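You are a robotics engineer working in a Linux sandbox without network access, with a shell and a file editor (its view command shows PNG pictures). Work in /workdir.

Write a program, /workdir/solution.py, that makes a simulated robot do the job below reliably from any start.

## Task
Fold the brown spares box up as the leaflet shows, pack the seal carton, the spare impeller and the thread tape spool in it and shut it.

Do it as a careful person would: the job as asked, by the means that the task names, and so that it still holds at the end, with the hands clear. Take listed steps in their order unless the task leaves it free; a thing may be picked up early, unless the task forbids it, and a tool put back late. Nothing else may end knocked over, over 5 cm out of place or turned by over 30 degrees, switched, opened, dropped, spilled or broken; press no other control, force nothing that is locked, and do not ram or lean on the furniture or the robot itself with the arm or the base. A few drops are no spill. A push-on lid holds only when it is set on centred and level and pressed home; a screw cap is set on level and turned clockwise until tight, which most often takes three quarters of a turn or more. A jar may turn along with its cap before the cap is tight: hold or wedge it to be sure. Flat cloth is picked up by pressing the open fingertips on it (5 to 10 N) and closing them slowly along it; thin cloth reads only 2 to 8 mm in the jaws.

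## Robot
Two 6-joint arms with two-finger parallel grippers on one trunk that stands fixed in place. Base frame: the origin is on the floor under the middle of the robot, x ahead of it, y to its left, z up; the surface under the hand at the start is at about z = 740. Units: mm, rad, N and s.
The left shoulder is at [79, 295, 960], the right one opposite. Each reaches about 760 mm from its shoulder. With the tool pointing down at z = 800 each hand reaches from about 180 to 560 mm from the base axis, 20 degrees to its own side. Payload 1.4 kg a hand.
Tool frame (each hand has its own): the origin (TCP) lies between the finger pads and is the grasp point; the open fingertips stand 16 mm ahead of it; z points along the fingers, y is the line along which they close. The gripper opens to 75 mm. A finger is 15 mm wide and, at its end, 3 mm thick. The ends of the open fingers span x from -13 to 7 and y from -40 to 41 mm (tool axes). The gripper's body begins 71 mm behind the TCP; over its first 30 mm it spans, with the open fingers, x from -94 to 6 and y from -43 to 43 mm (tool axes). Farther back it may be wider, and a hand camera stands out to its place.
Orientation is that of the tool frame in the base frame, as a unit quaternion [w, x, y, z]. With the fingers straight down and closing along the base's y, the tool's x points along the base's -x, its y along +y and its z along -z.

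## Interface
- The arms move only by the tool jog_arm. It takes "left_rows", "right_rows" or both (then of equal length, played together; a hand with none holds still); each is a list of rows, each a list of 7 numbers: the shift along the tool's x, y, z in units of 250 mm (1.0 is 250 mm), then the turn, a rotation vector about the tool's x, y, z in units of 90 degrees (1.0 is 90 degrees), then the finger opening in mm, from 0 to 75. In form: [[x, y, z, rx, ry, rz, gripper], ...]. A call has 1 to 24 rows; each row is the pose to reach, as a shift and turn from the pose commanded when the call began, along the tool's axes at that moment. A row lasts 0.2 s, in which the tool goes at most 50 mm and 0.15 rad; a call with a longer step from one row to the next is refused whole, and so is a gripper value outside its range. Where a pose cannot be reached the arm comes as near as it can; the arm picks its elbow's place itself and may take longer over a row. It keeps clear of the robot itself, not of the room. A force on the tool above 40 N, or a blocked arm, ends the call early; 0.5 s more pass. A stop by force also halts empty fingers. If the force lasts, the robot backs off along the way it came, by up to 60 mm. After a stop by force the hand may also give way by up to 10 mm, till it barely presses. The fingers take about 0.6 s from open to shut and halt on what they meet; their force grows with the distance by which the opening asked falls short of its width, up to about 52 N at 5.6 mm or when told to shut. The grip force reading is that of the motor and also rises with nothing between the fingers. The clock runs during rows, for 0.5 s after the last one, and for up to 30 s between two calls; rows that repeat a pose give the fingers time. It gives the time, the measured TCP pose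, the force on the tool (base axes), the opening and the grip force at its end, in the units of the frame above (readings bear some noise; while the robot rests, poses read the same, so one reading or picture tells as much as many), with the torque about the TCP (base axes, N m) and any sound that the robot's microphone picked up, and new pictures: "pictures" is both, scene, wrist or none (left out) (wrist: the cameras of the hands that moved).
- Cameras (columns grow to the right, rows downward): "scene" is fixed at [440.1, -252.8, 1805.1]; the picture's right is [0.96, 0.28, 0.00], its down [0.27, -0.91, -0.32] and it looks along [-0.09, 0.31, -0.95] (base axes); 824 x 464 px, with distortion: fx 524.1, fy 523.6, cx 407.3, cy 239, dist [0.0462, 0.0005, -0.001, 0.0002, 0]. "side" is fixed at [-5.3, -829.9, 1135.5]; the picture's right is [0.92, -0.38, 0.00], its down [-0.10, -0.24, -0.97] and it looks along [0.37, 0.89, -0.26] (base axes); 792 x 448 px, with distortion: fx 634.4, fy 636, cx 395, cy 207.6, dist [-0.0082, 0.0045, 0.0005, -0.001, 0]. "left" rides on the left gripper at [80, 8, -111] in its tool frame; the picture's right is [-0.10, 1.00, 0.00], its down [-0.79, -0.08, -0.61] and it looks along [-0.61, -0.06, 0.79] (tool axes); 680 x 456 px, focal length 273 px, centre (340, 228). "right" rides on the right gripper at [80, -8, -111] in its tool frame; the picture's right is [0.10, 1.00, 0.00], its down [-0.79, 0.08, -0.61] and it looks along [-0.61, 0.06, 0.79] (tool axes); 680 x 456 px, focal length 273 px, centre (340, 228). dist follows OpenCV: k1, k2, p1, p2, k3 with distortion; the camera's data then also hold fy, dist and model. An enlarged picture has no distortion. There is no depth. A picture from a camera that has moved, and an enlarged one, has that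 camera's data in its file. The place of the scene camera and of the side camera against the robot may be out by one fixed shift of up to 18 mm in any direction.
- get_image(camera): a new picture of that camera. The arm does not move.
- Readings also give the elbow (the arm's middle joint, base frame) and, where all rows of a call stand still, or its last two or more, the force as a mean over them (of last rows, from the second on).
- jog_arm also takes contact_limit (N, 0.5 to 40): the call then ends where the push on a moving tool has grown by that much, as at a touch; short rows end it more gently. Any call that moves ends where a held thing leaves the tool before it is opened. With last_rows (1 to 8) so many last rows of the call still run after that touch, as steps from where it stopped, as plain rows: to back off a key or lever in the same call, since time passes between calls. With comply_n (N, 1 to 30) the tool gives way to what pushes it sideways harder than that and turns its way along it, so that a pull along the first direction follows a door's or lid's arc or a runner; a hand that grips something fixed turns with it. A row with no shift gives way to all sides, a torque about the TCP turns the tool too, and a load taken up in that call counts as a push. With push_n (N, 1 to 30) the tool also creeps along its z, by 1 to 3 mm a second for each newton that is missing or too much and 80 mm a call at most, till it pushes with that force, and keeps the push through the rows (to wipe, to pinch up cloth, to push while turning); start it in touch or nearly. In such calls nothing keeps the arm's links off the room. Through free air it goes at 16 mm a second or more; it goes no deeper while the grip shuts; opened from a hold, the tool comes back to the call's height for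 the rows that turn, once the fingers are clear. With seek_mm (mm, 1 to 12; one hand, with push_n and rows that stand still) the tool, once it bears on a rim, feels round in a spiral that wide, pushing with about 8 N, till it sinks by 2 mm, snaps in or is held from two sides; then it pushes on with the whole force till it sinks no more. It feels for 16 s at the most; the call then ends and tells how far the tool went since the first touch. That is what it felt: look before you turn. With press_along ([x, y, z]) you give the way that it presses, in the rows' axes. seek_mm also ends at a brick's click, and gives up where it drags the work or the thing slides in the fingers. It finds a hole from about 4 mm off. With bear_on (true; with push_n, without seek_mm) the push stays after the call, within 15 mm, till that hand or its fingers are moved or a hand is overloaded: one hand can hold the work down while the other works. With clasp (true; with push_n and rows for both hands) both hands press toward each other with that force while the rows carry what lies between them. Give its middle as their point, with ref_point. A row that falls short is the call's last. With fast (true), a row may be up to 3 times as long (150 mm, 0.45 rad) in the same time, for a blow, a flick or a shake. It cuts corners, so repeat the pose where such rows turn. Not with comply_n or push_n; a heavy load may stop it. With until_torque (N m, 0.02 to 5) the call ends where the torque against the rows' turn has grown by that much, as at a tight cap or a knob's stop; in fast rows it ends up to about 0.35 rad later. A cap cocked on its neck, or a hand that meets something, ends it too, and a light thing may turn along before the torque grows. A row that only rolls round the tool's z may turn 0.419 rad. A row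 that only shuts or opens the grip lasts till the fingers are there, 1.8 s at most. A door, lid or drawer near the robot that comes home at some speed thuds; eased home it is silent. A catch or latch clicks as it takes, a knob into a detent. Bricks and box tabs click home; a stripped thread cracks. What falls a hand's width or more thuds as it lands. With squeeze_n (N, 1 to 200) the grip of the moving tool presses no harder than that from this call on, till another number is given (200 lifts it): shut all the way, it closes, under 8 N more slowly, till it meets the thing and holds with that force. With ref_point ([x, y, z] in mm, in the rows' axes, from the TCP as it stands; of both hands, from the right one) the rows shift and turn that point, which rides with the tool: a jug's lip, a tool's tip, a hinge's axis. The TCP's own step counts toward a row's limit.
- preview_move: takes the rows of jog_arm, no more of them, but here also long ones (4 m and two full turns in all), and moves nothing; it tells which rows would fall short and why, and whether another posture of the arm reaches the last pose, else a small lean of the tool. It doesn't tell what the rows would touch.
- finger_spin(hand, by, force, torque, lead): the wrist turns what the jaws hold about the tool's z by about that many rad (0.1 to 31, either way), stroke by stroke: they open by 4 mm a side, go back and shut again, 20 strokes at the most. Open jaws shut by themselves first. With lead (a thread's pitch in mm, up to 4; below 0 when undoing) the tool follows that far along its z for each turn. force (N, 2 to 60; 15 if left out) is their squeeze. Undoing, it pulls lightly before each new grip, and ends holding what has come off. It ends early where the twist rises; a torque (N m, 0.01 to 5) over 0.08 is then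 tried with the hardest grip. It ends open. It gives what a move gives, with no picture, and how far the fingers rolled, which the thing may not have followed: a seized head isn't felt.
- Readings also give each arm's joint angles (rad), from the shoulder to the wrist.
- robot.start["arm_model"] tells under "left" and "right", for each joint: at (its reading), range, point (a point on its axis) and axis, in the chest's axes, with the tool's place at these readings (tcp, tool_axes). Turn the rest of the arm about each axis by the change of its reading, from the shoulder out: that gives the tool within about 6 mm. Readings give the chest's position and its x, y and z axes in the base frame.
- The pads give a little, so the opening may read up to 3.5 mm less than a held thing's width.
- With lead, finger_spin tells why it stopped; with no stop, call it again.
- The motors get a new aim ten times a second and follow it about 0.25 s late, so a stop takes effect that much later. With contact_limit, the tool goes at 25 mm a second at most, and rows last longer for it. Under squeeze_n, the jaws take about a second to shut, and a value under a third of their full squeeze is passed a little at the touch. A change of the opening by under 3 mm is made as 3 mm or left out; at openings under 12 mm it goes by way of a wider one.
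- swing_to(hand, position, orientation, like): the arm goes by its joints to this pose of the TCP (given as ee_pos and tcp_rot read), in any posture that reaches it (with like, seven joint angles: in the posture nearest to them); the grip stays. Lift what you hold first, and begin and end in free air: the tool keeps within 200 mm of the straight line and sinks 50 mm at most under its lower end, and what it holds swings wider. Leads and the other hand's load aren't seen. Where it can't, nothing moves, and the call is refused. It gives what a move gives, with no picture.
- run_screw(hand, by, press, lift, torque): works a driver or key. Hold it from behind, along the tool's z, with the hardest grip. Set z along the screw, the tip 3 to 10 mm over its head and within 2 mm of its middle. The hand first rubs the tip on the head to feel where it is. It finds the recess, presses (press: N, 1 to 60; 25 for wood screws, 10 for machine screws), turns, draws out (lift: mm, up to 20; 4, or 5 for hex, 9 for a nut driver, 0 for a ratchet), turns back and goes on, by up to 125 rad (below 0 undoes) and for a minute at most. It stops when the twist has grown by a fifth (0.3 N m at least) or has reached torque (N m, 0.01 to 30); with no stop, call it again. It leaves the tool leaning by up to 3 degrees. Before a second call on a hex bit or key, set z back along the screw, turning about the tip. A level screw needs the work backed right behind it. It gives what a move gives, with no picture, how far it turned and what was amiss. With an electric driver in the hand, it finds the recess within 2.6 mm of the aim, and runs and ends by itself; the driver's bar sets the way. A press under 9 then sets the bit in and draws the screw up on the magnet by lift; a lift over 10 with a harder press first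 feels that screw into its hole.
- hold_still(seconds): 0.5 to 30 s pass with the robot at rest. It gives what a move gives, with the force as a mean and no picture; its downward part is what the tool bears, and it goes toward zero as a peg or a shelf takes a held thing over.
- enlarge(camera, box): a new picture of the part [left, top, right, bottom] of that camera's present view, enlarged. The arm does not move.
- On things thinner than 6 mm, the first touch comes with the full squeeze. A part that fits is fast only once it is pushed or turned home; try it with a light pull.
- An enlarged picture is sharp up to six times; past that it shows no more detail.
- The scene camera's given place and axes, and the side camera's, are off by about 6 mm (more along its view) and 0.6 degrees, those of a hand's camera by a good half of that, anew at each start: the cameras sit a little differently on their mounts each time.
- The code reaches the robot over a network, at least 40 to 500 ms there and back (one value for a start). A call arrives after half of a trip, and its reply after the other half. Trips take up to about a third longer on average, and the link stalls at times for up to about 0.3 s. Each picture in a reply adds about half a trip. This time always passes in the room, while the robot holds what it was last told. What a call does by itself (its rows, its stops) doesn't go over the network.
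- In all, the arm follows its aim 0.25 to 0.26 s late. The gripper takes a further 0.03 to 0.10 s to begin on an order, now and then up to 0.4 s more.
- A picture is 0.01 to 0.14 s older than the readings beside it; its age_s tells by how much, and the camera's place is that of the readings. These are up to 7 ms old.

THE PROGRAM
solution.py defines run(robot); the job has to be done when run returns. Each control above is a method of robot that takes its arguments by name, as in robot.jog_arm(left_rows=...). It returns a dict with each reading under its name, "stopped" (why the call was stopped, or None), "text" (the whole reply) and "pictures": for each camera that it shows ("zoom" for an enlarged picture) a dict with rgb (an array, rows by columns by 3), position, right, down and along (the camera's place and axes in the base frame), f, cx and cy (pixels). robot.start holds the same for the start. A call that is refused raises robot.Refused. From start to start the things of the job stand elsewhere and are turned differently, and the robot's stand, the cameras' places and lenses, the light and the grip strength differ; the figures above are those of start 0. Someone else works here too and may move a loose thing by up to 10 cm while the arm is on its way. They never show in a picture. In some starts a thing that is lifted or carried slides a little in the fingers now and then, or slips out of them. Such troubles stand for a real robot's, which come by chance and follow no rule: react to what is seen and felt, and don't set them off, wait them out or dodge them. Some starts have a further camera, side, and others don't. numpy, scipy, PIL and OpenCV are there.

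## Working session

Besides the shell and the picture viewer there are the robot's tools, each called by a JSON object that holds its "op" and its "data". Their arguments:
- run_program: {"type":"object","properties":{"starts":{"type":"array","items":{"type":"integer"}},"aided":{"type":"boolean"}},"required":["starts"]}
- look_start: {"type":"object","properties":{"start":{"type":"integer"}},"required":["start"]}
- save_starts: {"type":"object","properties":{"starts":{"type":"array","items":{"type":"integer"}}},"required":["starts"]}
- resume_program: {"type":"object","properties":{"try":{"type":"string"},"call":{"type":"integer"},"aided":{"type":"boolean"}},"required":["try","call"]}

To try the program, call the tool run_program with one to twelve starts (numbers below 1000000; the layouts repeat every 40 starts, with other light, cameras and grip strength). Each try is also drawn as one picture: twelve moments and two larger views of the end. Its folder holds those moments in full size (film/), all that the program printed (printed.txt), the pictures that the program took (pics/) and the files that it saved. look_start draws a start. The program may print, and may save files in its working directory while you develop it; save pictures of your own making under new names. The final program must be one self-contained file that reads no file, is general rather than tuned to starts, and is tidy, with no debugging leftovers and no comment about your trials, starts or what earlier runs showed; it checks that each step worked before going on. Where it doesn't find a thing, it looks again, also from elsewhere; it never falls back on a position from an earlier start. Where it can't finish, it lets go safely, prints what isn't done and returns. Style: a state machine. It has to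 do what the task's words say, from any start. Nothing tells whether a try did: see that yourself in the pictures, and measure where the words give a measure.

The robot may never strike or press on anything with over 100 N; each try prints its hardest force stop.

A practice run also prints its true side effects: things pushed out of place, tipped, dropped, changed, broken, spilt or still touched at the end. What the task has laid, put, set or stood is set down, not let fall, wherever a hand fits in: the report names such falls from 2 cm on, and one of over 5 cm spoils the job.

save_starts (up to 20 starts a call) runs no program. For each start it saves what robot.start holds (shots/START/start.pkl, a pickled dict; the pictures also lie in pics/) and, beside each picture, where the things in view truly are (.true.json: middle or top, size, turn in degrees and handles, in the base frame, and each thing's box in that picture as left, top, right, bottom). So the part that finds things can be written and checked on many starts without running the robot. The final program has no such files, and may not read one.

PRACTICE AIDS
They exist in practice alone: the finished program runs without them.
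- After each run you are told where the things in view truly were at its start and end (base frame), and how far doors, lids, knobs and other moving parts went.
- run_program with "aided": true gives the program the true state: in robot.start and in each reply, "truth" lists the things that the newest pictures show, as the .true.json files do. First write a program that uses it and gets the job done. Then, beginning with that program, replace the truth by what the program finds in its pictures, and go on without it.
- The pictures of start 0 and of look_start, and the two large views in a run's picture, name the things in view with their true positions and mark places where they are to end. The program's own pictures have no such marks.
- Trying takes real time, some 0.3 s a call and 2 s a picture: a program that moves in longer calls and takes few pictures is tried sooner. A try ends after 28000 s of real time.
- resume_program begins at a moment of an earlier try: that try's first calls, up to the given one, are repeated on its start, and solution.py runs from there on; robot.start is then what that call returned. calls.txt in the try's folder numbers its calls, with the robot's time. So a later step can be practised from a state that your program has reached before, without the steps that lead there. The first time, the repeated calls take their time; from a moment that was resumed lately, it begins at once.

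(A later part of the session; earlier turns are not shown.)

```bash
cd /workdir; tail -c +28900 core.py
```

```text
     """Takes that guess of crease angles with which the box best suits a picture; searches for the box if need be."""
        before, best = (self.x, self.P + np.diag(self.CREEP ** 2)), (0, self.x, self.P)
        for search, guess in product((False, True), guesses):
            if best[0] > (.86 if search else enough):
                break
            self.x, self.P = before[0].copy(), before[1].copy()
            self.expect(**guess)
            found = self.find_box(view) if search else self.see_box(view)
            if found > best[0] + .02:
                best = found, self.x, self.P
        _, self.x, self.P = best
        return best[0]


# ---------------------------------------------------------------- moving and looking

class Rig:
    """Both arms, moved in true coordinates, and the cameras."""

    REST = {'left': (np.array([250, 450, 960.]), upright(-X)), 'right': (np.array([250, -480, 960.]), upright(-X))}
    PART_SQUEEZE = 20

    def __init__(self, robot):
        self.robot, self.belief = robot, Belief()
        self.arms = {hand: Arm(robot.start, hand) for hand in HANDS}
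        self.reply = robot.start
        self.obstacles, self.clicks, self.last_moved = {}, 0, HANDS[0]

    def take(self, reply):
        self.reply = reply
        self.clicks += reply['text'].partition('heard:')[2].count('click')
        for arm in self.arms.values():
            arm.read(reply)

    def joints(self, hand):
        """The true joint angles."""
        arm = self.arms[hand]
        return arm.q + self.belief.offsets(hand) + arm.bend(arm.q, arm.force, arm.pose[0])[0]

    def tip(self, hand):
        return self.arms[hand].chain.tip(self.joints(hand))

    def aim(self, hand):
        """The true joint angles that the arm was last sent to."""
        arm = self.arms[hand]
        return self.joints(hand) if arm.aim is None else arm.aim + self.belief.offsets(hand)

    def view(self, picture, camera):
        view = View(picture, camera)
        if camera in HANDS:
            arm = self.arms[camera]
            view.chain, view.q = arm.chain, self.joints(camera) - self.belief.offsets(camera)
            view.mount, view.mount_axes = arm.pose[1].T @ (view.place - arm.pose[0]), view.axes @ arm.pose[1]
            eye = view.mount + self.belief.x[Belief.MOUNT[camera]][:3], view.mount_axes
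            finger = np.array([(6, 0, 16), (6, 3, 16), (-5, 0, 16), (-47, 0, -27), (-95, 0, -47), (8, 11, -15),
                               (9, 26, -53), (9, 0, -58), (-95, 26, -54), (9, 24, -66)]) + arm.gap / 2 * Y
            for points in (finger, finger * [1, -1, 1], shell([-95, -45, -100], [10, 45, -54], 200)):
                view.hide_hull(points, *eye)
            if arm.load is not None:
                view.hide_hull(arm.load, *eye)
        for hand, arm in self.arms.items():
            if hand != camera:
                view.hide(arm.chain.surface(self.joints(hand), arm.gap, LINKS), *self.belief.camera(view), 14)
        return view

    def glance(self, hand):
        """A picture from a hand's camera."""
        view = self.view(self.robot.get_image(camera=hand)['pictures'][hand], hand)
        if self.arms[hand].gap > 74:
            self.belief.see_fingers(view)
        self.belief.renew(Belief.PLAY[hand], 0, [.002, .003, .003, .004, .004, .004])
        return view

    def overview(self):
        return self.view(self.robot.get_image(camera='scene')['pictures']['scene'], 'scene')

    def row(self, hand, q, grip, force, at):
        """The command that brings the links to q while the point `at` pushes with `force`."""
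        arm = self.arms[hand]
        aim = q - self.belief.offsets(hand)
        if arm.aim is not None:
            arm.sense = np.clip(arm.sense + (aim - arm.aim) / .003, -1, 1)
        arm.aim, arm.force, arm.grip = aim, force, grip
        beyond, give = arm.bend(q, force, at)
        return (*arm.chain.links(aim - beyond + give + FRICTION * arm.sense + arm.trim)[:2], grip)

    def line(self, hand, tip=None, R=None, grip=None, force=None, step=20, rows=1, point=(0, 0, 0)):
        """Rows along a straight line; what is left out stays. `point` is the one that pushes, from the tips in the tool's axes."""
        arm, q = self.arms[hand], self.aim(hand)
        (tip0, R0), grip0, force0 = arm.chain.tip(q), arm.grip, arm.force
        shift = np.zeros(3) if tip is None else tip - tip0
        spin = np.zeros(3) if R is None else log_rot(R @ R0.T)
        more = np.zeros(3) if force is None else force - force0
        wider = 0 if grip is None else grip - grip0
        count = int(np.ceil(max(rows, np.linalg.norm(shift) / step, np.linalg.norm(spin) / .09, np.linalg.norm(more) / 4)))
        out = []
        for s in np.arange(1, count + 1) / count:
            t, Rs = tip0 + s * shift, exp_rot(s * spin) @ R0
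            q = arm.chain.solve(t, Rs)
            if q is None:
                raise Trouble(f'the {hand} hand cannot reach {t.round()}')
            out.append(self.row(hand, q, grip0 + s * wider, force0 + s * more, t + Rs @ point))
        return out

    def play(self, hand, rows, **options):
        """Sends rows to an arm, in steps and calls that are not too long."""
        arm, steps, self.last_moved = self.arms[hand], [], hand
        for (p0, R0, *_), (p, R, grip) in zip([arm.command] + rows, rows):
            spin = log_rot(R @ R0.T)
            count = int(max(np.linalg.norm(p - p0) / 45, np.linalg.norm(spin) / .135)) + 1
            steps += [(p0 + s * (p - p0), exp_rot(s * spin) @ R0, grip) for s in np.arange(1, count + 1) / count]
        while steps:
            (p0, R0), part = arm.command, steps[:24]
            self.take(self.robot.jog_arm(**options, **{hand + '_rows': [
                [*map(float, R0.T @ (p - p0) / 250), *map(float, log_rot(R0.T @ R) / rad(90)), float(np.clip(grip, 0, 75))]
                for p, R, grip in part]}))
            arm.command, steps = part[-1][:2], steps[24:]
            stop = self.reply['stopped'] or ('out of reach' if 'out of reach' in self.reply['text'] else '')
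            if not stop:
                continue
            second = self.arms[other(hand)]     # a stop sets the commands of both arms to their poses
            wanted, arm.command, second.command = second.command, arm.pose, second.pose
            arm.exact = second.exact = False
            if 'left the tool' not in stop:     # which is also said of card that shifts between the fingers
                arm.rest()
                second.rest()
                raise Trouble(f'a move was stopped: {stop}')
            if second.force.any():
                self.play(second.hand, [(*wanted, second.grip)] * 2)
            row = re.search(r'row (\d+)', stop)
            steps = part[min(int(row.group(1)) if row else 24, len(part) - 1):] + steps

    def move(self, hand, *legs, **options):
        """Plays straight legs, each a dict of line()'s arguments."""
        self.play(hand, [row for leg in legs for row in self.line(hand, **leg)], **options)

    def make_exact(self, hand):
        """Rows count from the last command, which a stop leaves in doubt; a swing on the spot sets it anew."""
        arm = self.arms[hand]
        place, R = arm.command
        with suppress(self.robot.Refused):
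            self.take(self.robot.swing_to(hand=hand, position=place.tolist(), like=self.reply[hand + '_joint angles'],
                                          orientation=np.roll(Rotation.from_matrix(R).as_quat(), 1).tolist()))
            arm.exact = not self.reply['stopped']

    def settle(self, hand, tolerance=1.0):
        """Makes up for the joints' friction until a hand in free air is where it was sent."""
        arm, q = self.arms[hand], self.aim(hand)
        tip, _ = arm.chain.tip(q)
        _, _, points, axes = arm.chain.links(q)
        levers = np.linalg.norm(np.cross(axes, tip - points), axis=1)
        for _ in range(6):
            if np.linalg.norm(self.tip(hand)[0] - tip) < tolerance:
                break
            error = q - self.joints(hand)
            error[np.abs(error) * levers < .35 * tolerance] = 0
            sense = np.where(error, np.sign(error), arm.sense)
            arm.trim = np.clip(arm.trim + error - .15 * FRICTION * (sense - arm.sense), -.025, .025)
            arm.sense = sense
            self.play(hand, [self.row(hand, q, arm.grip, arm.force, tip)] * 2)

    def surroundings(self, hand):
        """Trees of all that a hand has to keep clear of: the things, and the other arm."""
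        arm, (R, t) = self.arms[other(hand)], self.belief.box()
        return (cKDTree(np.vstack([panel_points(self.belief.angles()) @ R.T + t, *self.obstacles.values()])),
                cKDTree(arm.chain.surface(self.aim(other(hand)), arm.gap, KEPT_CLEAR)))

    def clearance(self, hand, q, gap, trees, bench=True):
        arm = self.arms[hand]
        points, wider = (arm.chain.surface(q, gap, radii) for radii in (LINKS[:3], KEPT_CLEAR))
        if arm.load is not None:
            p, R = arm.chain.links(q)[:2]
            points = np.vstack([points, arm.load @ R.T + p])
        room = [tree.query(p, distance_upper_bound=40)[0].min() for tree, p in zip(trees, (points, wider))]
        return min(*room, trunk_distance(points).min(), points[:, 2].min() - BENCH if bench else 40, 40)

    def travel(self, hand, tip, R, grip):
        """Takes a hand through free air to a pose."""
        arm = self.arms[hand]
        if not arm.exact:
            self.make_exact(hand)
        start, goal = self.aim(hand), arm.chain.solve(tip, R)
        if goal is None:
            raise Trouble(f'the {hand} hand cannot reach {tip.round()}')
        trees, gap, arm.trim = self.surroundings(hand), max(grip, arm.gap), np.zeros(6)
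        ends = [(arm.chain.tip(q)[0], self.clearance(hand, q, gap, trees)) for q in (start, goal)]

        def steps(a, b, size):
            return np.linspace(a, b, int(np.abs(b - a).max() / size) + 2)[1:]

        def free(a, b, margin):
            for q in steps(a, b, .05):
                here = arm.chain.tip(q)[0]
                wanted = min([margin] + [room - 2 + margin / 150 * np.linalg.norm(here - end) for end, room in ends])
                if self.clearance(hand, q, gap, trees) < wanted:
                    return False
            return True

        def raised(q, by):
            t, Rq = arm.chain.tip(q)
            for way in (Z, unit(Z - Rq[:, 2]), -Rq[:, 2]):
                up = arm.chain.solve(t + by * way, Rq)
                if up is not None:
                    return up
            return q - by / 400 * np.array([0, 1, 0, 0, 0, 0])

        routes = [[]] + [[raised(start, a), raised(goal, b)] for a, b in ((40, 40), (90, 40), (40, 90), (100, 100), (170, 170))]
        random = np.random.default_rng(0)
        routes += [[r[0], raised((r[0] + r[1]) / 2, 60) + random.normal(0, .25, 6), r[1]] for r in routes[1:] * 8]
        for margin, via in [(25, via) for via in routes[:14]] + [(margin, via) for margin in (16, 9) for via in routes]:
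            route = [start] + [np.clip(q, arm.chain.low + .03, arm.chain.high - .03) for q in via] + [goal]
            if all(free(a, b, margin) for a, b in zip(route, route[1:])):
                path = [q for a, b in zip(route, route[1:]) for q in steps(a, b, .055)]
                return self.play(hand, [self.row(hand, q, grip, np.zeros(3), tip) for q in path + [goal]],
                                 squeeze_n=200 if arm.load is None else self.PART_SQUEEZE)
        raise Trouble(f'the {hand} hand finds no free way to {tip.round()}')

    def park(self, hand):
        tip, R = self.REST[hand]
        if np.linalg.norm(self.tip(hand)[0] - tip) > 40:
            self.travel(hand, tip, R, 75)

    def dwell(self, seconds):
        self.take(self.robot.hold_still(seconds=seconds))

    def back_off(self, hand):
        """Sets down what a hand carries, lets go and draws the fingers out."""
        arm = self.arms[hand]
        if arm.load is not None and arm.gap > 15:
            with suppress(Trouble):
                self.move(hand, dict(tip=self.tip(hand)[0] * [1, 1, 0] + (BENCH + 5) * Z, step=5), contact_limit=8)
        arm.load, arm.aim = None, None
        tip, R = self.tip(hand)
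        if tip[2] > BENCH + 200:
            return
        with suppress(Trouble):
            self.move(hand, dict(force=0 * Z, rows=2), dict(grip=min(arm.gap + (26 if arm.gap < 36 else 10), 75), rows=4), squeeze_n=200)
        for way in (-R[:, 2], unit(Z - R[:, 2]), Z):
            if arm.chain.solve(tip + 60 * way, R) is not None:
                with suppress(Trouble):
                    return self.move(hand, dict(tip=tip + 60 * way, step=8))
```

```bash
cd /workdir; head -c 29000 job.py
```

```text
from collections import Counter
from enum import Enum
from itertools import compress, islice, product
from scipy.ndimage import distance_transform_edt
from scipy.sparse import csr_matrix
from scipy.sparse.csgraph import dijkstra
from core import *
from sv import *

# ---------------------------------------------------------------- ways of laying a hand on the box
# A pose is the place of the fingertips and the tool's axes, in the box frame.

FLAT_WIDTH = {'L': 54.7, 'R': 54.7, 'F': 55, 'I': 52.6, 'flap': 46.1, 'LW': 46, 'RW': 46}


def sin(angle):
    return np.sin(rad(angle))


def cos(angle):
    return np.cos(rad(angle))


def heading(angle):
    return np.array([cos(angle), sin(angle), 0])


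def between(a, b, step):
    """Values from after a up to b, no more than step apart."""
    return np.linspace(a, b, int(abs(b - a) / step) + 2)[1:]


def springs_back_to(angle):
    """Where a crease comes to rest after it was held at this angle."""
    return 0.635 * angle - 6


class Way:
    """One way to do a step: its cost, its telling poses with their finger openings, and the panels it touches."""

    cost, hands, touches, rests = 0, HANDS, (), ('base',)
    held = None     # how many of the poses are taken while the other hand holds the box
    outcomes = ()   # crease angles that it may leave behind when it goes wrong

    def keys(self):
        raise NotImplementedError


class Across(Way):
    """The jaws across the crease of a panel that lies flat: x runs outward from the crease, w up."""

    def __init__(self, name, side, lean, along=0):
        _, point, out, _ = PANELS[name]
        self.name, self.width, self.out = name, FLAT_WIDTH[name], np.array([*out, 0.])
        self.axis = np.cross(self.out, Z)
        self.origin = np.array([*point, 6 * abs(sin(lean))]) + along * self.axis
        self.R = upright(side * self.axis, lean)
        self.outer = np.sign(self.R[:, 1] @ self.out)
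        self.cost, self.touches, self.rests = 0.3 * abs(lean), (name,), ('base', name)
        self.outcomes = [{name: angle} for angle in (0, 20, 42, 65, 88)]
        self.label = (name, side, lean, along)

    def pose(self, x, w, tilt, y=0):
        """The point that lies y outward of the middle between the tips is at (x, w); the hand tilts inward."""
        R = turn(self.axis, rad(tilt)) @ self.R
        return self.origin + x * self.out + w * Z - y * self.outer * R[:, 1], R

    def polar(self, radius, angle):
        """The shut fingers lie along the panel."""
        return self.pose(radius * cos(angle), CARD / 2 + radius * sin(angle), angle - 90)


class Pinch(Across):
    """The inner finger holds the crease down while the outer one takes the edge up."""

    TILT = 44

    def keys(self):
        return [(self.pose(20, 30, -4), 75), (self.pose(20, 0, -4), 75), (self.pose(0, 3, Pinch.TILT, -26), 52),
                (self.pose(5, 45, 5, -37), 75)]


class Swing(Across):
    """The fingers take the lifted edge by its faces and turn it past upright."""

    TILT, FULL, FLAP, PART = -25, 149, 124, 104

    def __init__(self, name, side, lean, top):
        super().__init__(name, side, lean)
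        self.top, self.cost = top, self.cost + 22 * (top == self.PART)
        self.label += (top,)

    def viewing(self):
        return self.pose(-25, 85, 15)

    def keys(self):
        return [(self.pose(self.width + 14, 40, self.TILT, 16), 32), (self.pose(self.width - 8, 6, self.TILT, 16), 32),
                *[(self.polar(self.width - 14, angle), 3) for angle in between(90, self.top, 35)],
                (self.polar(self.width + 15, 80), 40), (self.viewing(), 75)]


class Stand(Swing):
    """A pinch and then a swing."""

    def keys(self):
        return Pinch.keys(self) + super().keys()


class Grasp(Way):
    """The fingers take a standing side, ear or wing by its faces from above."""

    GAP = 36

    def __init__(self, name, angles, flip, lean):
        self.name, self.angles, self.touches, self.cost = name, angles, (name, name[0]), 0.3 * abs(lean)
        up = np.array([1. if name[0] == 'R' else -1., 0, 0])
        self.point = np.array({'': (123, 0), 'B': (123, 103), 'F': (123, -103), 'W': (108, 196)}[name[1:]] + (CARD / 2,)) * [up[0], 1, 1]
        self.R = turn(Z, rad(lean)) @ np.array([flip * Y, np.cross(-up, flip * Y), -up]).T
        self.outcomes = [{name: angle} for angle in (-10, 20, 55, 87)]
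        self.label = (name, flip, lean)

    def pose(self, back=0, **angles):
        R, t = panel_poses({**self.angles, **angles})[self.name]
        return R @ (self.point - back * self.R[:, 2]) + t, R @ self.R

    def keys(self):
        return [(self.pose(40), self.GAP), (self.pose(), self.GAP)]


class EarTurn(Grasp):
    """The jaws come down already turned a little; shutting them brings the ear there."""

    SIDE, FIRST, TOP = 87, 22, 148

    def at(self, angle, back=0):
        return self.pose(back, **{self.name[0]: self.SIDE, self.name: angle})

    def start(self):
        return min(self.angles[self.name] + self.FIRST, max(self.angles[self.name], 45))

    def first(self, back=0):
        return self.pose(back, **{self.name: self.start()})

    def keys(self):
        return [(self.first(40), 62), (self.first(), 62), (self.at(80), 3), (self.at(self.TOP), 3), (self.at(80, 40), 24)]


class Lift(Grasp):
    """A wing serves as the handle by which the lid and the back wall come off the bench."""

    TOP = 60

    def __init__(self, name, angles, flip, lean):
        super().__init__(name, angles, flip, lean)
        self.touches, self.rests, self.outcomes = (name,), ('base', 'B'), [{'B': angle} for angle in (0, 22, 45)]

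    def keys(self):
        return super().keys() + [(self.pose(B=self.TOP), 3), (self.pose(40, B=springs_back_to(self.TOP)), self.GAP)]


class WallGrasp(Way):
    """The fingers take the finished front wall by its faces."""

    GAP, touches = 36, ('F', 'T', 'I', 'LF', 'RF')

    def __init__(self, u, flip, lean):
        self.tip, self.R, self.cost = np.array([u, -63, 38.]), upright(flip * X, lean), 0.2 * abs(lean)
        self.label = ('wall', u, flip, lean)

    def pose(self, back=0):
        return self.tip - back * self.R[:, 2], self.R

    def keys(self):
        return [(self.pose(45), self.GAP), (self.pose(), self.GAP)]


def wall_grasps():
    return [WallGrasp(flip * u, flip, lean) for flip in (1, -1) for u in (0, 45) for lean in (-15, 0, 18, 36)]


class Shut(Way):
    """The jaws straddle the lid's far crease. The rear finger pushes the lid over, the front one bends the flap inward."""

    # the angles of the back wall and of the lid, the hand's tilt toward the front, the opening
    RAISE = np.array([(20, 0, -35, 75), (88, 0, -35, 75), (90, 12, -40, 75)])
    CLOSE = np.array([(90, 12, -40, 75), (90, 12, -40, 56), (90, 12, -31, 46), (90, 12, -20, 32), (90, 40, 9, 32), (89, 74, 40, 32), (90, 74, 25, 44),
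                      (90, 76, 5, 58), (90, 93, 0, 60)])
    REACH, touches, held = 31, ('lid', 'flap', 'LW', 'RW', 'F', 'T', 'I', 'LF', 'RF'), 4
    SHUT = dict(B=88, lid=94, flap=86)
    outcomes = [dict(B=wall, lid=lid, flap=72) for wall, lid in ((22, 0), (50, 0), (55, 20), (60, 45), (84, 62))] + [SHUT]

    def __init__(self, angles, side, lean, u):
        self.start, self.u, self.cost = (angles['B'], angles['lid'], -35, 75), u, 0.3 * abs(lean) + 0.1 * abs(u)
        self.R, self.lower = upright(side * X, lean), 6 * abs(sin(lean))
        self.rear = np.sign(self.R[1, 1])
        self.label = ('shut', side, lean, u)

    def at(self, wall, lid, tilt, gap, back=0):
        R, t = panel_poses({'B': wall, 'lid': lid})['lid']
        tool, slope = turn(X, rad(tilt)) @ self.R, turn(X, rad(max(wall + lid, 90 + tilt)))
        rear_tip = R @ [self.u, 244.5, CARD / 2] + t - slope @ [0, self.REACH, CARD / 2] + (self.lower + back) * turn(X, rad(tilt))[:, 2]
        return rear_tip - self.rear * gap / 2 * tool[:, 1], tool

    def keys(self):
        return [(self.at(*self.start, 70), 75), *[(self.at(*k), k[3]) for k in (self.start, *self.CLOSE[[0, 3, 4, 5, 8]])],
                (self.at(*self.CLOSE[-1], 60), 75)]


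class Hold(Way):
    """Both fingertips press the blank on the bench."""

    GAP = 70

    def __init__(self, panel, v, direction, lean):
        self.tip = np.array([0, v, CARD + 6 * abs(sin(lean))])
        self.R, self.cost, self.rests = upright(heading(direction), lean), 0.15 * abs(lean), ('base', panel)
        self.label = (panel, v, direction, lean)

    def pose(self, up=0):
        return self.tip + up * Z, self.R

    def keys(self):
        return [(self.pose(30), self.GAP), (self.pose(), self.GAP)]


def holds(*spots):
    return [Hold(*spot, direction, lean) for spot in spots for direction in range(0, 360, 30) for lean in (-15, 0, 20, 36)]


class Roll(Across):
    """The front wall: it is pushed up, its top crease is broken, and its inner wall is rolled over."""

    # the wall's angle, that of both top creases together, the hand's tilt, the opening, the push inward and downward
    RISE = np.array([(0, 22, -28, 0, 0, 0), (15, 38, -28, 0, 1.5, -1), (35, 45, -25, 0, 2, -.5), (60, 42, -20, 0, 2, .5),
                     (85, 40, -15, 0, 2, 1.5)])
    TUCK = np.array([(25, 68, -20, 0, 0, 0), (45, 85, -20, 30, 2, 1), (65, 92, -18, 55, 2, 2), (85, 98, -12, 56, 2, 3), (90, 115, -4, 50, 1, 4),
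                     (90, 135, 0, 40, 0, 4)])
    LOW, TOP, LOCKED = 14, 100, dict(F=89.6, T=81, I=98.4)

    def __init__(self, side, lean):
        super().__init__('F', side, lean)
        self.touches, self.rests = ('F', 'T', 'I', 'LF', 'RF'), ('base', 'F', 'I')
        self.outcomes = [dict(zip('FTI', angles)) for angles in (
            (0, 0, 20), (25, 2, 22), (50, 2, 22), (28, 55, 12), (50, 55, 30), (58, 55, 65), (58, 10, 80))] + [self.LOCKED]

    def at(self, wall, bend, tilt, gap, off=0):
        """The inner fingertip on the inner wall, near its edge."""
        def ray(angle):
            return np.array([cos(angle), sin(angle)])
        slope = wall + bend
        edge = 55 * ray(wall) + 6.9 * ray(wall + np.interp(bend, [45, 68, 110], [10, 55, 88])) + 52.6 * ray(slope) + 1.5 * ray(slope - 90) + [0, 1.5]
        back = min(11, edge[1] - 6) * ray(max(slope, 102 + tilt)) if slope < 180 else 11 * ray(slope)
        return self.pose(*(edge - back + [off, 0]), tilt, -gap / 2 - 1.5 * (slope < 180)), gap

    def deep(self, wall, top, back=0):
        """The jaws hold the inner wall and the wall's top as one; their tips lie at the top crease."""
        slope = wall + top
        return self.pose(55.5 * cos(wall) + back * cos(slope), 1.5 + 55.5 * sin(wall) + back * sin(slope), slope - 90)

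    def keys(self):
        return ([self.at(0, 45, -28, 0, 25)] + [self.at(*k[:4]) for k in (*self.RISE[::2], *self.TUCK[1::2])] + [(self.pose(-3.5, w, 0), 40) for w in (7, 80)]
                + [(self.deep(52, 22, 80), 40), (self.deep(self.LOW, self.TOP), 3)])


class Take:
    """The jaws round a part; the direction of the hand's camera is in the part's frame."""

    def __init__(self, direction, lean):
        self.direction, self.lean = direction, lean
        self.tip, self.R = (3.5 + 6 * abs(sin(lean))) * Z, upright(heading(direction), lean)

    def pose(self, place, up=0):
        return self.tip + [*place[:2], BENCH + up], turn(Z, place[2]) @ self.R


class Put(Way):
    """A part is lowered into the box, as near to its slot as the walls and the other parts let it and the fingers."""

    WALLS = np.array([(-85, -58), (85, 61.5)])
    FLOOR = np.array([(-81, -53), (81, 61.5)])      # what the wings and the flap leave free
    ABOVE, touches = 70, ('L', 'R', 'F', 'T', 'I', 'LF', 'RF', 'LB', 'RB')

    def __init__(self, part, direction, lean, hands, others):
        self.take, self.hands, self.gap = Take(direction, lean), hands, part.width + 8
        fingers = (hand_points(self.gap) - TIP * Z) @ self.take.R.T + self.take.tip + CARD * Z
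        fingers = fingers[fingers[:, 2] < 61]
        low = np.maximum(self.WALLS[0] - fingers[:, :2].min(0), self.FLOOR[0] - part.body[:, :2].min(0)) + 3.5
        high = np.minimum(self.WALLS[1] - fingers[:, :2].max(0), self.FLOOR[1] - part.body[:, :2].max(0)) - 3.5
        spots = np.insert(np.clip(np.mgrid[-6:7:2, -12:13:6].reshape(2, -1).T + part.slot, low, high), 2, 0, axis=1)
        moving = np.vstack([fingers[fingers[:, 2] < 34], part.body[part.body[:, 2] == 0] + 2 * CARD * Z])
        room = np.minimum(others.query(spots[:, None] + moving, distance_upper_bound=9)[0].min(1), 8)
        costs = np.abs(spots[:, :2] - part.slot) @ [1.5, .3] + 4 * (8 - room)
        best = np.argmin(costs)
        self.spot, self.cost = spots[best], costs[best] + .1 * abs(lean)
        self.fits = (low <= high).all() and room[best] > 2.5 and abs(self.spot[0] - part.slot[0]) < 7
        self.label = (part.name, direction, lean, self.spot[:2], round(room[best], 1))

    def pose(self, up=0):
        return self.take.pose(self.spot, CARD + up - BENCH)

    def keys(self):
        return [(self.pose(self.ABOVE), self.gap), (self.pose(), self.gap)]


def place_frames(places):
    """Rotations and shifts of box frames from rows of x, y and yaw."""
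    c, s, zero = np.cos(places[:, 2]), np.sin(places[:, 2]), np.zeros(len(places))
    return np.stack([c, -s, zero, s, c, zero, zero, zero, zero + 1], -1).reshape(-1, 3, 3), np.c_[places[:, :2], zero + BENCH]


# ---------------------------------------------------------------- where to do a step

class Planner:
    """Finds a hand and a way for a step, a place for the box at which there is one, and a route to that place."""

    AXES = np.arange(220, 680, 20), np.arange(-380, 400, 20), rad(np.arange(0, 360, 10))
    CORNER, VOXEL, VOXELS = np.array([-100, -800, BENCH]), 8, (140, 200, 48)
    LEVER = np.array([1, 1, 170])       # a turn of one radian counts as so many millimetres

    def __init__(self, rig, scout):
        self.rig, self.belief, self.scout = rig, rig.belief, scout
        self.resting = {hand: arm.chain.surface(arm.chain.solve(*rig.REST[hand]), 75, KEPT_CLEAR) for hand, arm in rig.arms.items()}
        self.field = self.things = None

    def voxels(self, points):
        return tuple(np.moveaxis(np.clip((points - self.CORNER) / self.VOXEL + .5, 0, np.array(self.VOXELS) - 1).astype(int), -1, 0))

    def map_room(self):
        """Maps how far each point lies from the robot's trunk and from the things on the bench."""
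        empty, self.things = np.ones(self.VOXELS, bool), cKDTree(np.vstack([self.CORNER, *self.rig.obstacles.values()]))
        empty[self.voxels(self.things.data)] = False
        points = np.moveaxis(np.indices(self.VOXELS), 0, -1) * self.VOXEL + self.CORNER
        self.field = np.minimum(distance_transform_edt(empty) * self.VOXEL, trunk_distance(points))

    def room(self, points, places):
        """How far points that go with the box stay from all else."""
        R, t = place_frames(places)
        return self.field[self.voxels(points @ R.transpose(0, 2, 1) + t[:, None])].min(1)

    def on_bench(self, places, names, margin):
        R, t = place_frames(places)
        corners = R[:, :2, :2] @ np.vstack([PANELS[name][3] for name in names]).T + t[:, :2, None]
        return (corners.min(2) > self.scout.bench[0] + margin).all(1)

    def free(self, places):
        """How much room the box has at these places; none where it would not lie safely on the bench."""
        points = panel_points(self.belief.angles())
        points = np.vstack([points[::60], outline_of(points), outline_of(points[points[:, 2] < 12], 20)])
        return np.where(self.on_bench(places, ('base', 'B'), -30), self.room(points, places), -1)

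    def clear_of_box(self, ways):
        """Those ways in which the hand keeps off the panels that it is not to touch."""
        angles, trees, kept = self.belief.angles(), {}, []
        for way in ways:
            if way.touches not in trees:
                points = panel_points(angles, [name for name in NAMES if name not in way.touches])
                trees[way.touches] = cKDTree(np.vstack([points[points[:, 2] > 12], [0, 0, 1e4]]))
            poses, way.gaps = zip(*way.keys())
            way.tips, way.turns = map(np.array, zip(*poses))
            hands = np.array([(hand_points(gap) - TIP * Z) @ R.T + tip for (tip, R), gap in zip(poses, way.gaps)])
            way.points, way.while_held = hands.reshape(-1, 3), hands[:way.held].reshape(-1, 3)
            room = trees[way.touches].query(way.points, distance_upper_bound=20)[0].min()
            if room > 6 and hands[:, -len(HAND_BODY):, 2].min() > 10:
                way.penalty = way.cost + 20 - min(room, 20)
                way.outline = np.vstack([outline_of(way.points[way.points[:, 2] < top]) for top in (way.points[:, 2].min() + 25, 125, 999)
                                         if top > way.points[:, 2].min()])
                kept.append(way)
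        return kept

    def pair(self, ways, holding):
        """Notes for each way which holds leave it room."""
        for way in ways:
            tree = cKDTree(way.while_held)
            way.holds = np.array([tree.query(hold.points[::3], distance_upper_bound=30)[0].min() > 22 for hold in holding], bool)

    def joints(self, hand, way, places):
        R, t = place_frames(places)
        q, slack = self.rig.arms[hand].chain.inverse(way.tips @ R.transpose(0, 2, 1) + t[:, None], R[:, None] @ way.turns,
                                                     self.belief.offsets(hand))
        return q, slack.min(1)

    def reaches(self, hand, ways, places, wanted):
        """For each way and place, whether the hand gets there."""
        good = np.zeros((len(ways), len(places)), bool)
        for row, way in zip(good, ways):
            left = np.flatnonzero(self.on_bench(places, way.rests, 100 * wanted - 5) & (hand in way.hands))
            left = left[self.joints(hand, way, places[left])[1] > wanted]
            row[left] = self.room(way.outline, places[left]) > 8 + 70 * wanted
        return good

    def ranked(self, hand, ways, place, avoid, wanted):
        """The ways that this hand can take at a place, the best first, each with its worth and the arm's joints."""
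        trees = self.things, cKDTree(avoid)
        tried = [(way, *self.joints(hand, way, place)) for way, good in zip(ways, self.reaches(hand, ways, place, wanted)) if good[0]]
        for way, q, slack in sorted(tried, key=lambda entry: entry[0].penalty - min(100 * entry[2][0], 30))[:20]:
            room = min(self.rig.clearance(hand, k, gap, trees, False) for k, gap in zip(q[0], way.gaps))
            if room > 8 + 70 * wanted:
                yield min(100 * slack[0], 30) - way.penalty + min(room - 30, 0), way, q[0]

    def at(self, place, ways, holding, wanted):
        """The working hand, its way and the other hand's hold; or None."""
        place, choices = np.atleast_2d(place), []
        for hand in HANDS:
            for worth, way, q in islice(self.ranked(hand, ways, place, self.resting[other(hand)], wanted), 3):
                if not holding:
                    choices.append((worth, hand, way, None))
                    continue
                swept = np.vstack([self.rig.arms[hand].chain.surface(k, gap, KEPT_CLEAR) for k, gap in zip(q[:way.held], way.gaps)])
                holds_left = list(compress(holding, way.holds))
                choices += [(min(worth, other_worth), hand, way, hold) for other_worth, hold, _ in
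                            islice(self.ranked(other(hand), holds_left, place, swept, wanted), 3)]
        return max(choices, key=lambda choice: choice[0])[1:] if choices else None

    def change(self, start, goal):
        change = goal - start
        change[..., 2] = (change[..., 2] + np.pi) % (2 * np.pi) - np.pi
        return change

    def standing_sides(self):
        return [name for name in 'LR' if self.belief.angles()[name] > 48]

    def routes(self):
        """The cost of sliding the box to each place of a grid, and each place's forerunner. Only a standing side turns it."""
        here, turns = self.belief.x[Belief.BOX], (-1, 0, 1) if self.standing_sides() else (0,)
        self.grid = np.stack(np.meshgrid(*self.AXES, indexing='ij'), -1).reshape(-1, 3) + [0, 0, here[2]]
        room, shape = self.free(self.grid), [len(axis) for axis in self.AXES]
        reached = np.min([np.linalg.norm(self.grid[:, :2] - arm.chain.foot[:2], axis=1) for arm in self.rig.arms.values()], 0) < 640
        distance = np.linalg.norm(self.change(here, self.grid) * self.LEVER, axis=1)
        usable = reached & (room >= np.minimum(max(self.free(here[None])[0], 0) + distance / 8 - 4, 14))
        cells, index = np.indices(shape).reshape(3, -1).T, np.arange(len(room))
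        near = np.flatnonzero(usable & (distance < 45) & np.isin((cells[:, 2] + 1) % shape[2] - 1, turns))
        links = [(np.full(len(near), len(room)), near, distance[near] + 1)]
        for step in product((-1, 0, 1), (-1, 0, 1), turns):
            to = np.ravel_multi_index((cells + step).T, shape, mode=('clip', 'clip', 'wrap'))
            keep = usable & usable[to] & (to != index)
            length = np.linalg.norm(self.change(self.grid[keep], self.grid[to[keep]]) * self.LEVER, axis=1)
            links.append((index[keep], to[keep], length * np.interp(room[to[keep]], [10, 35], [3, 1])))
        source, target, cost = map(np.concatenate, zip(*links))
        cost, before = dijkstra(csr_matrix((cost, (source, target)), (len(room) + 1,) * 2), indices=len(room), return_predecessors=True)
        return np.where(room > 16, cost[:-1], np.inf), before

    def station(self, ways, holding, wanted):
        """A route to the nearest place at which one of the ways can be taken, or None."""
        cost, before = self.routes()
        order = np.argsort(cost)[:np.isfinite(cost).sum()]
        failed = np.full((1, 3), 1e4)
        for cells in np.array_split(order, len(order) // 1000 + 1):
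            good = np.zeros(len(cells), bool)
            for hand in HANDS:
                works = self.reaches(hand, ways, self.grid[cells], wanted)
                left = np.flatnonzero(works.any(0))
                held = not holding or np.array([way.holds for way in ways]) @ self.reaches(other(hand), holding, self.grid[cells[left]], wanted)
                good[left] |= (works[:, left] & held).any(0)
            for cell in cells[good]:
                if len(failed) > 60 or np.linalg.norm(self.change(self.grid[cell], failed) * self.LEVER, axis=1).min() < 38:
                    continue
                if self.at(self.grid[cell], ways, holding, wanted):
                    route = [cell]
                    while before[route[0]] < len(self.grid):
                        route.insert(0, before[route[0]])
                    return list(self.grid[route])
                failed = np.vstack([failed, self.grid[cell]])
        return None

    def path(self, goal):
        """Places on the straight way from where the box is to the goal."""
        start = self.belief.x[Belief.BOX]
        change = self.change(start, goal)
        return start + np.linspace(0, 1, int(np.linalg.norm(change * self.LEVER) / 14) + 2)[:, None] * change

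    def carrier(self, route):
        """The farthest place of a route to which one hand can slide the box, with that hand and its hold."""
        angles = self.belief.angles()
        holding = self.clear_of_box([Grasp(name, angles, flip, lean) for name in self.standing_sides() for flip in (1, -1)
                                     for lean in (-30, -15, 0, 15, 30)] or holds(('base', 25)))
        for goal in route[::-1]:
            path = self.path(goal)
            room = self.free(path)
            if len(route) > 1 and room.min() < min(room[0] - 5, 12):
                continue
            tried = [(way.penalty - min(100 * self.joints(hand, way, path)[1].min(), 30), hand, way) for hand in HANDS
                     for way, good in zip(holding, self.reaches(hand, holding, path[::-1][::2], .08)) if good.all()]
            for _, hand, way in sorted(tried, key=lambda entry: entry[0])[:12]:
                trees = self.things, cKDTree(self.resting[other(hand)])
                q, slack = self.joints(hand, way, path)
                if slack.min() > .08 and min(self.rig.clearance(hand, k, way.GAP, trees, False) for k in q[::3, 1]) > 12:
                    return goal, hand, way
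        raise Trouble('neither hand can slide the box')


# ---------------------------------------------------------------- the steps

class Carrier:
    """Picks the parts up from the bench and sets them down on it."""

    ABOVE = 55

    def __init__(self, rig, scout, planner):
        self.rig, self.scout, self.planner = rig, scout, planner

    def note(self, *args, **options):
        pass

    def trees(self, hand, part):
        """All that a hand has to keep clear of while it handles a part."""
        R, t = self.rig.belief.box()
        things = [points for name, points in self.rig.obstacles.items() if name != part.name]
        return cKDTree(np.vstack([panel_points(self.rig.belief.angles()) @ R.T + t, *things])), cKDTree(self.planner.resting[other(hand)])

    def worth(self, hand, poses, gap, trees):
        """How easily a hand gets to these poses; 0 if it does not."""
        q, slack = self.rig.arms[hand].chain.inverse(*map(np.array, zip(*poses)), self.rig.belief.offsets(hand))
        room = slack.min() > .03 and min(self.rig.clearance(hand, k, gap, trees, False) for k in q)
        return (min(100 * slack.min(), 25) + 1.5 * min(room, 20)) * (room > 6)

    def takes(self, hand, part, place, leans, trees, crosswise=False):
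        """The ways in which a hand can take a part at a place, the best first."""
        takes = [Take(direction, lean) for lean in leans for direction in range(0, 360, 15 if part.is_round else 90 if crosswise else 180)]
        worth = [self.worth(hand, [take.pose(place), take.pose(place, self.ABOVE)], 75, trees) for take in takes]
        order = np.argsort([.3 * abs(take.lean) - w for take, w in zip(takes, worth)])
        return [takes[i] for i in order if worth[i]]

    def confirm(self, hand, part):
        """Looks from the hand whether the part still lies where it was."""
        before = part.place
        if part not in self.scout.spot_parts(self.rig.glance(hand)):
            self.scout.put_down(part, None)
            raise Trouble(f'the {part.name} is not where it was')
        if np.linalg.norm((part.place - before) * [1, 1, 50]) > 25:
            raise Trouble(f'the {part.name} has been moved')

    def pick(self, hand, part, take):
        rig, arm = self.rig, self.rig.arms[hand]
        rig.park(other(hand))
        rig.travel(hand, *take.pose(part.place, self.ABOVE), 75)
        self.confirm(hand, part)
        place = part.place
        tip, R = take.pose(place)
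        rig.move(hand, dict(tip=tip + 32 * Z, R=R), dict(tip=tip + 1 * Z, step=8))
        rig.settle(hand, 1.5)
        rig.move(hand, dict(grip=0, rows=7), squeeze_n=rig.PART_SQUEEZE)
        self.note(' picked', part.name, place[:2], take.direction, take.lean, hand=hand, truth=True)
        self.scout.put_down(part, None)
        if not -9 < arm.gap - np.ptp(part.corners @ heading(take.direction + 90)) < 4:
            raise Trouble(f'the {part.name} is not between the fingers')
        arm.load = (part.points(place) - tip) @ R + TIP * Z
        rig.move(hand, dict(tip=tip + 34 * Z, step=10))
        self.still_holds(hand, part)

    def still_holds(self, hand, part):
        if self.rig.arms[hand].gap < 25:
            raise Trouble(f'the {part.name} has slipped out of the fingers')

    def release(self, hand, gap, up):
        arm = self.rig.arms[hand]
        arm.grip, arm.load = arm.gap, None
        self.rig.move(hand, dict(grip=gap), dict(rows=3), squeeze_n=200)
        self.rig.move(hand, dict(tip=self.rig.tip(hand)[0] + up * Z, step=10))

    def set_down(self, hand, part, take, place):
        self.rig.travel(hand, *take.pose(place, 34), 0)
        self.still_holds(hand, part)
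        self.rig.move(hand, dict(tip=take.pose(place, 8)[0], step=10), dict(tip=take.pose(place, -1)[0], step=3))
        self.release(hand, 75, self.ABOVE)
        self.scout.put_down(part, place)
        self.confirm(hand, part)

    def move_aside(self, part):
        """Lays a part far to the right, where it is out of the way and handy to pack; False if no hand can take it."""
        (x0, y0), (x1, y1) = self.scout.bench
        spots = np.mgrid[y0 + 60:y1 - 60:25, x0 + 55:x1 - 55:25].reshape(2, -1).T[:, ::-1]
        for hand in HANDS[::-1]:
            trees, foot = self.trees(hand, part), self.rig.arms[hand].chain.foot
            takes = self.takes(hand, part, part.place, (-25, -12, 0, 15, 25, 35, 44), trees, True)
            for spot in spots[trees[0].query(np.insert(spots, 2, BENCH, axis=1))[0] > 75] if takes else ():
                for take, swerve in product(takes[:4], (0, 45, -45, 90, -90)):
                  
```

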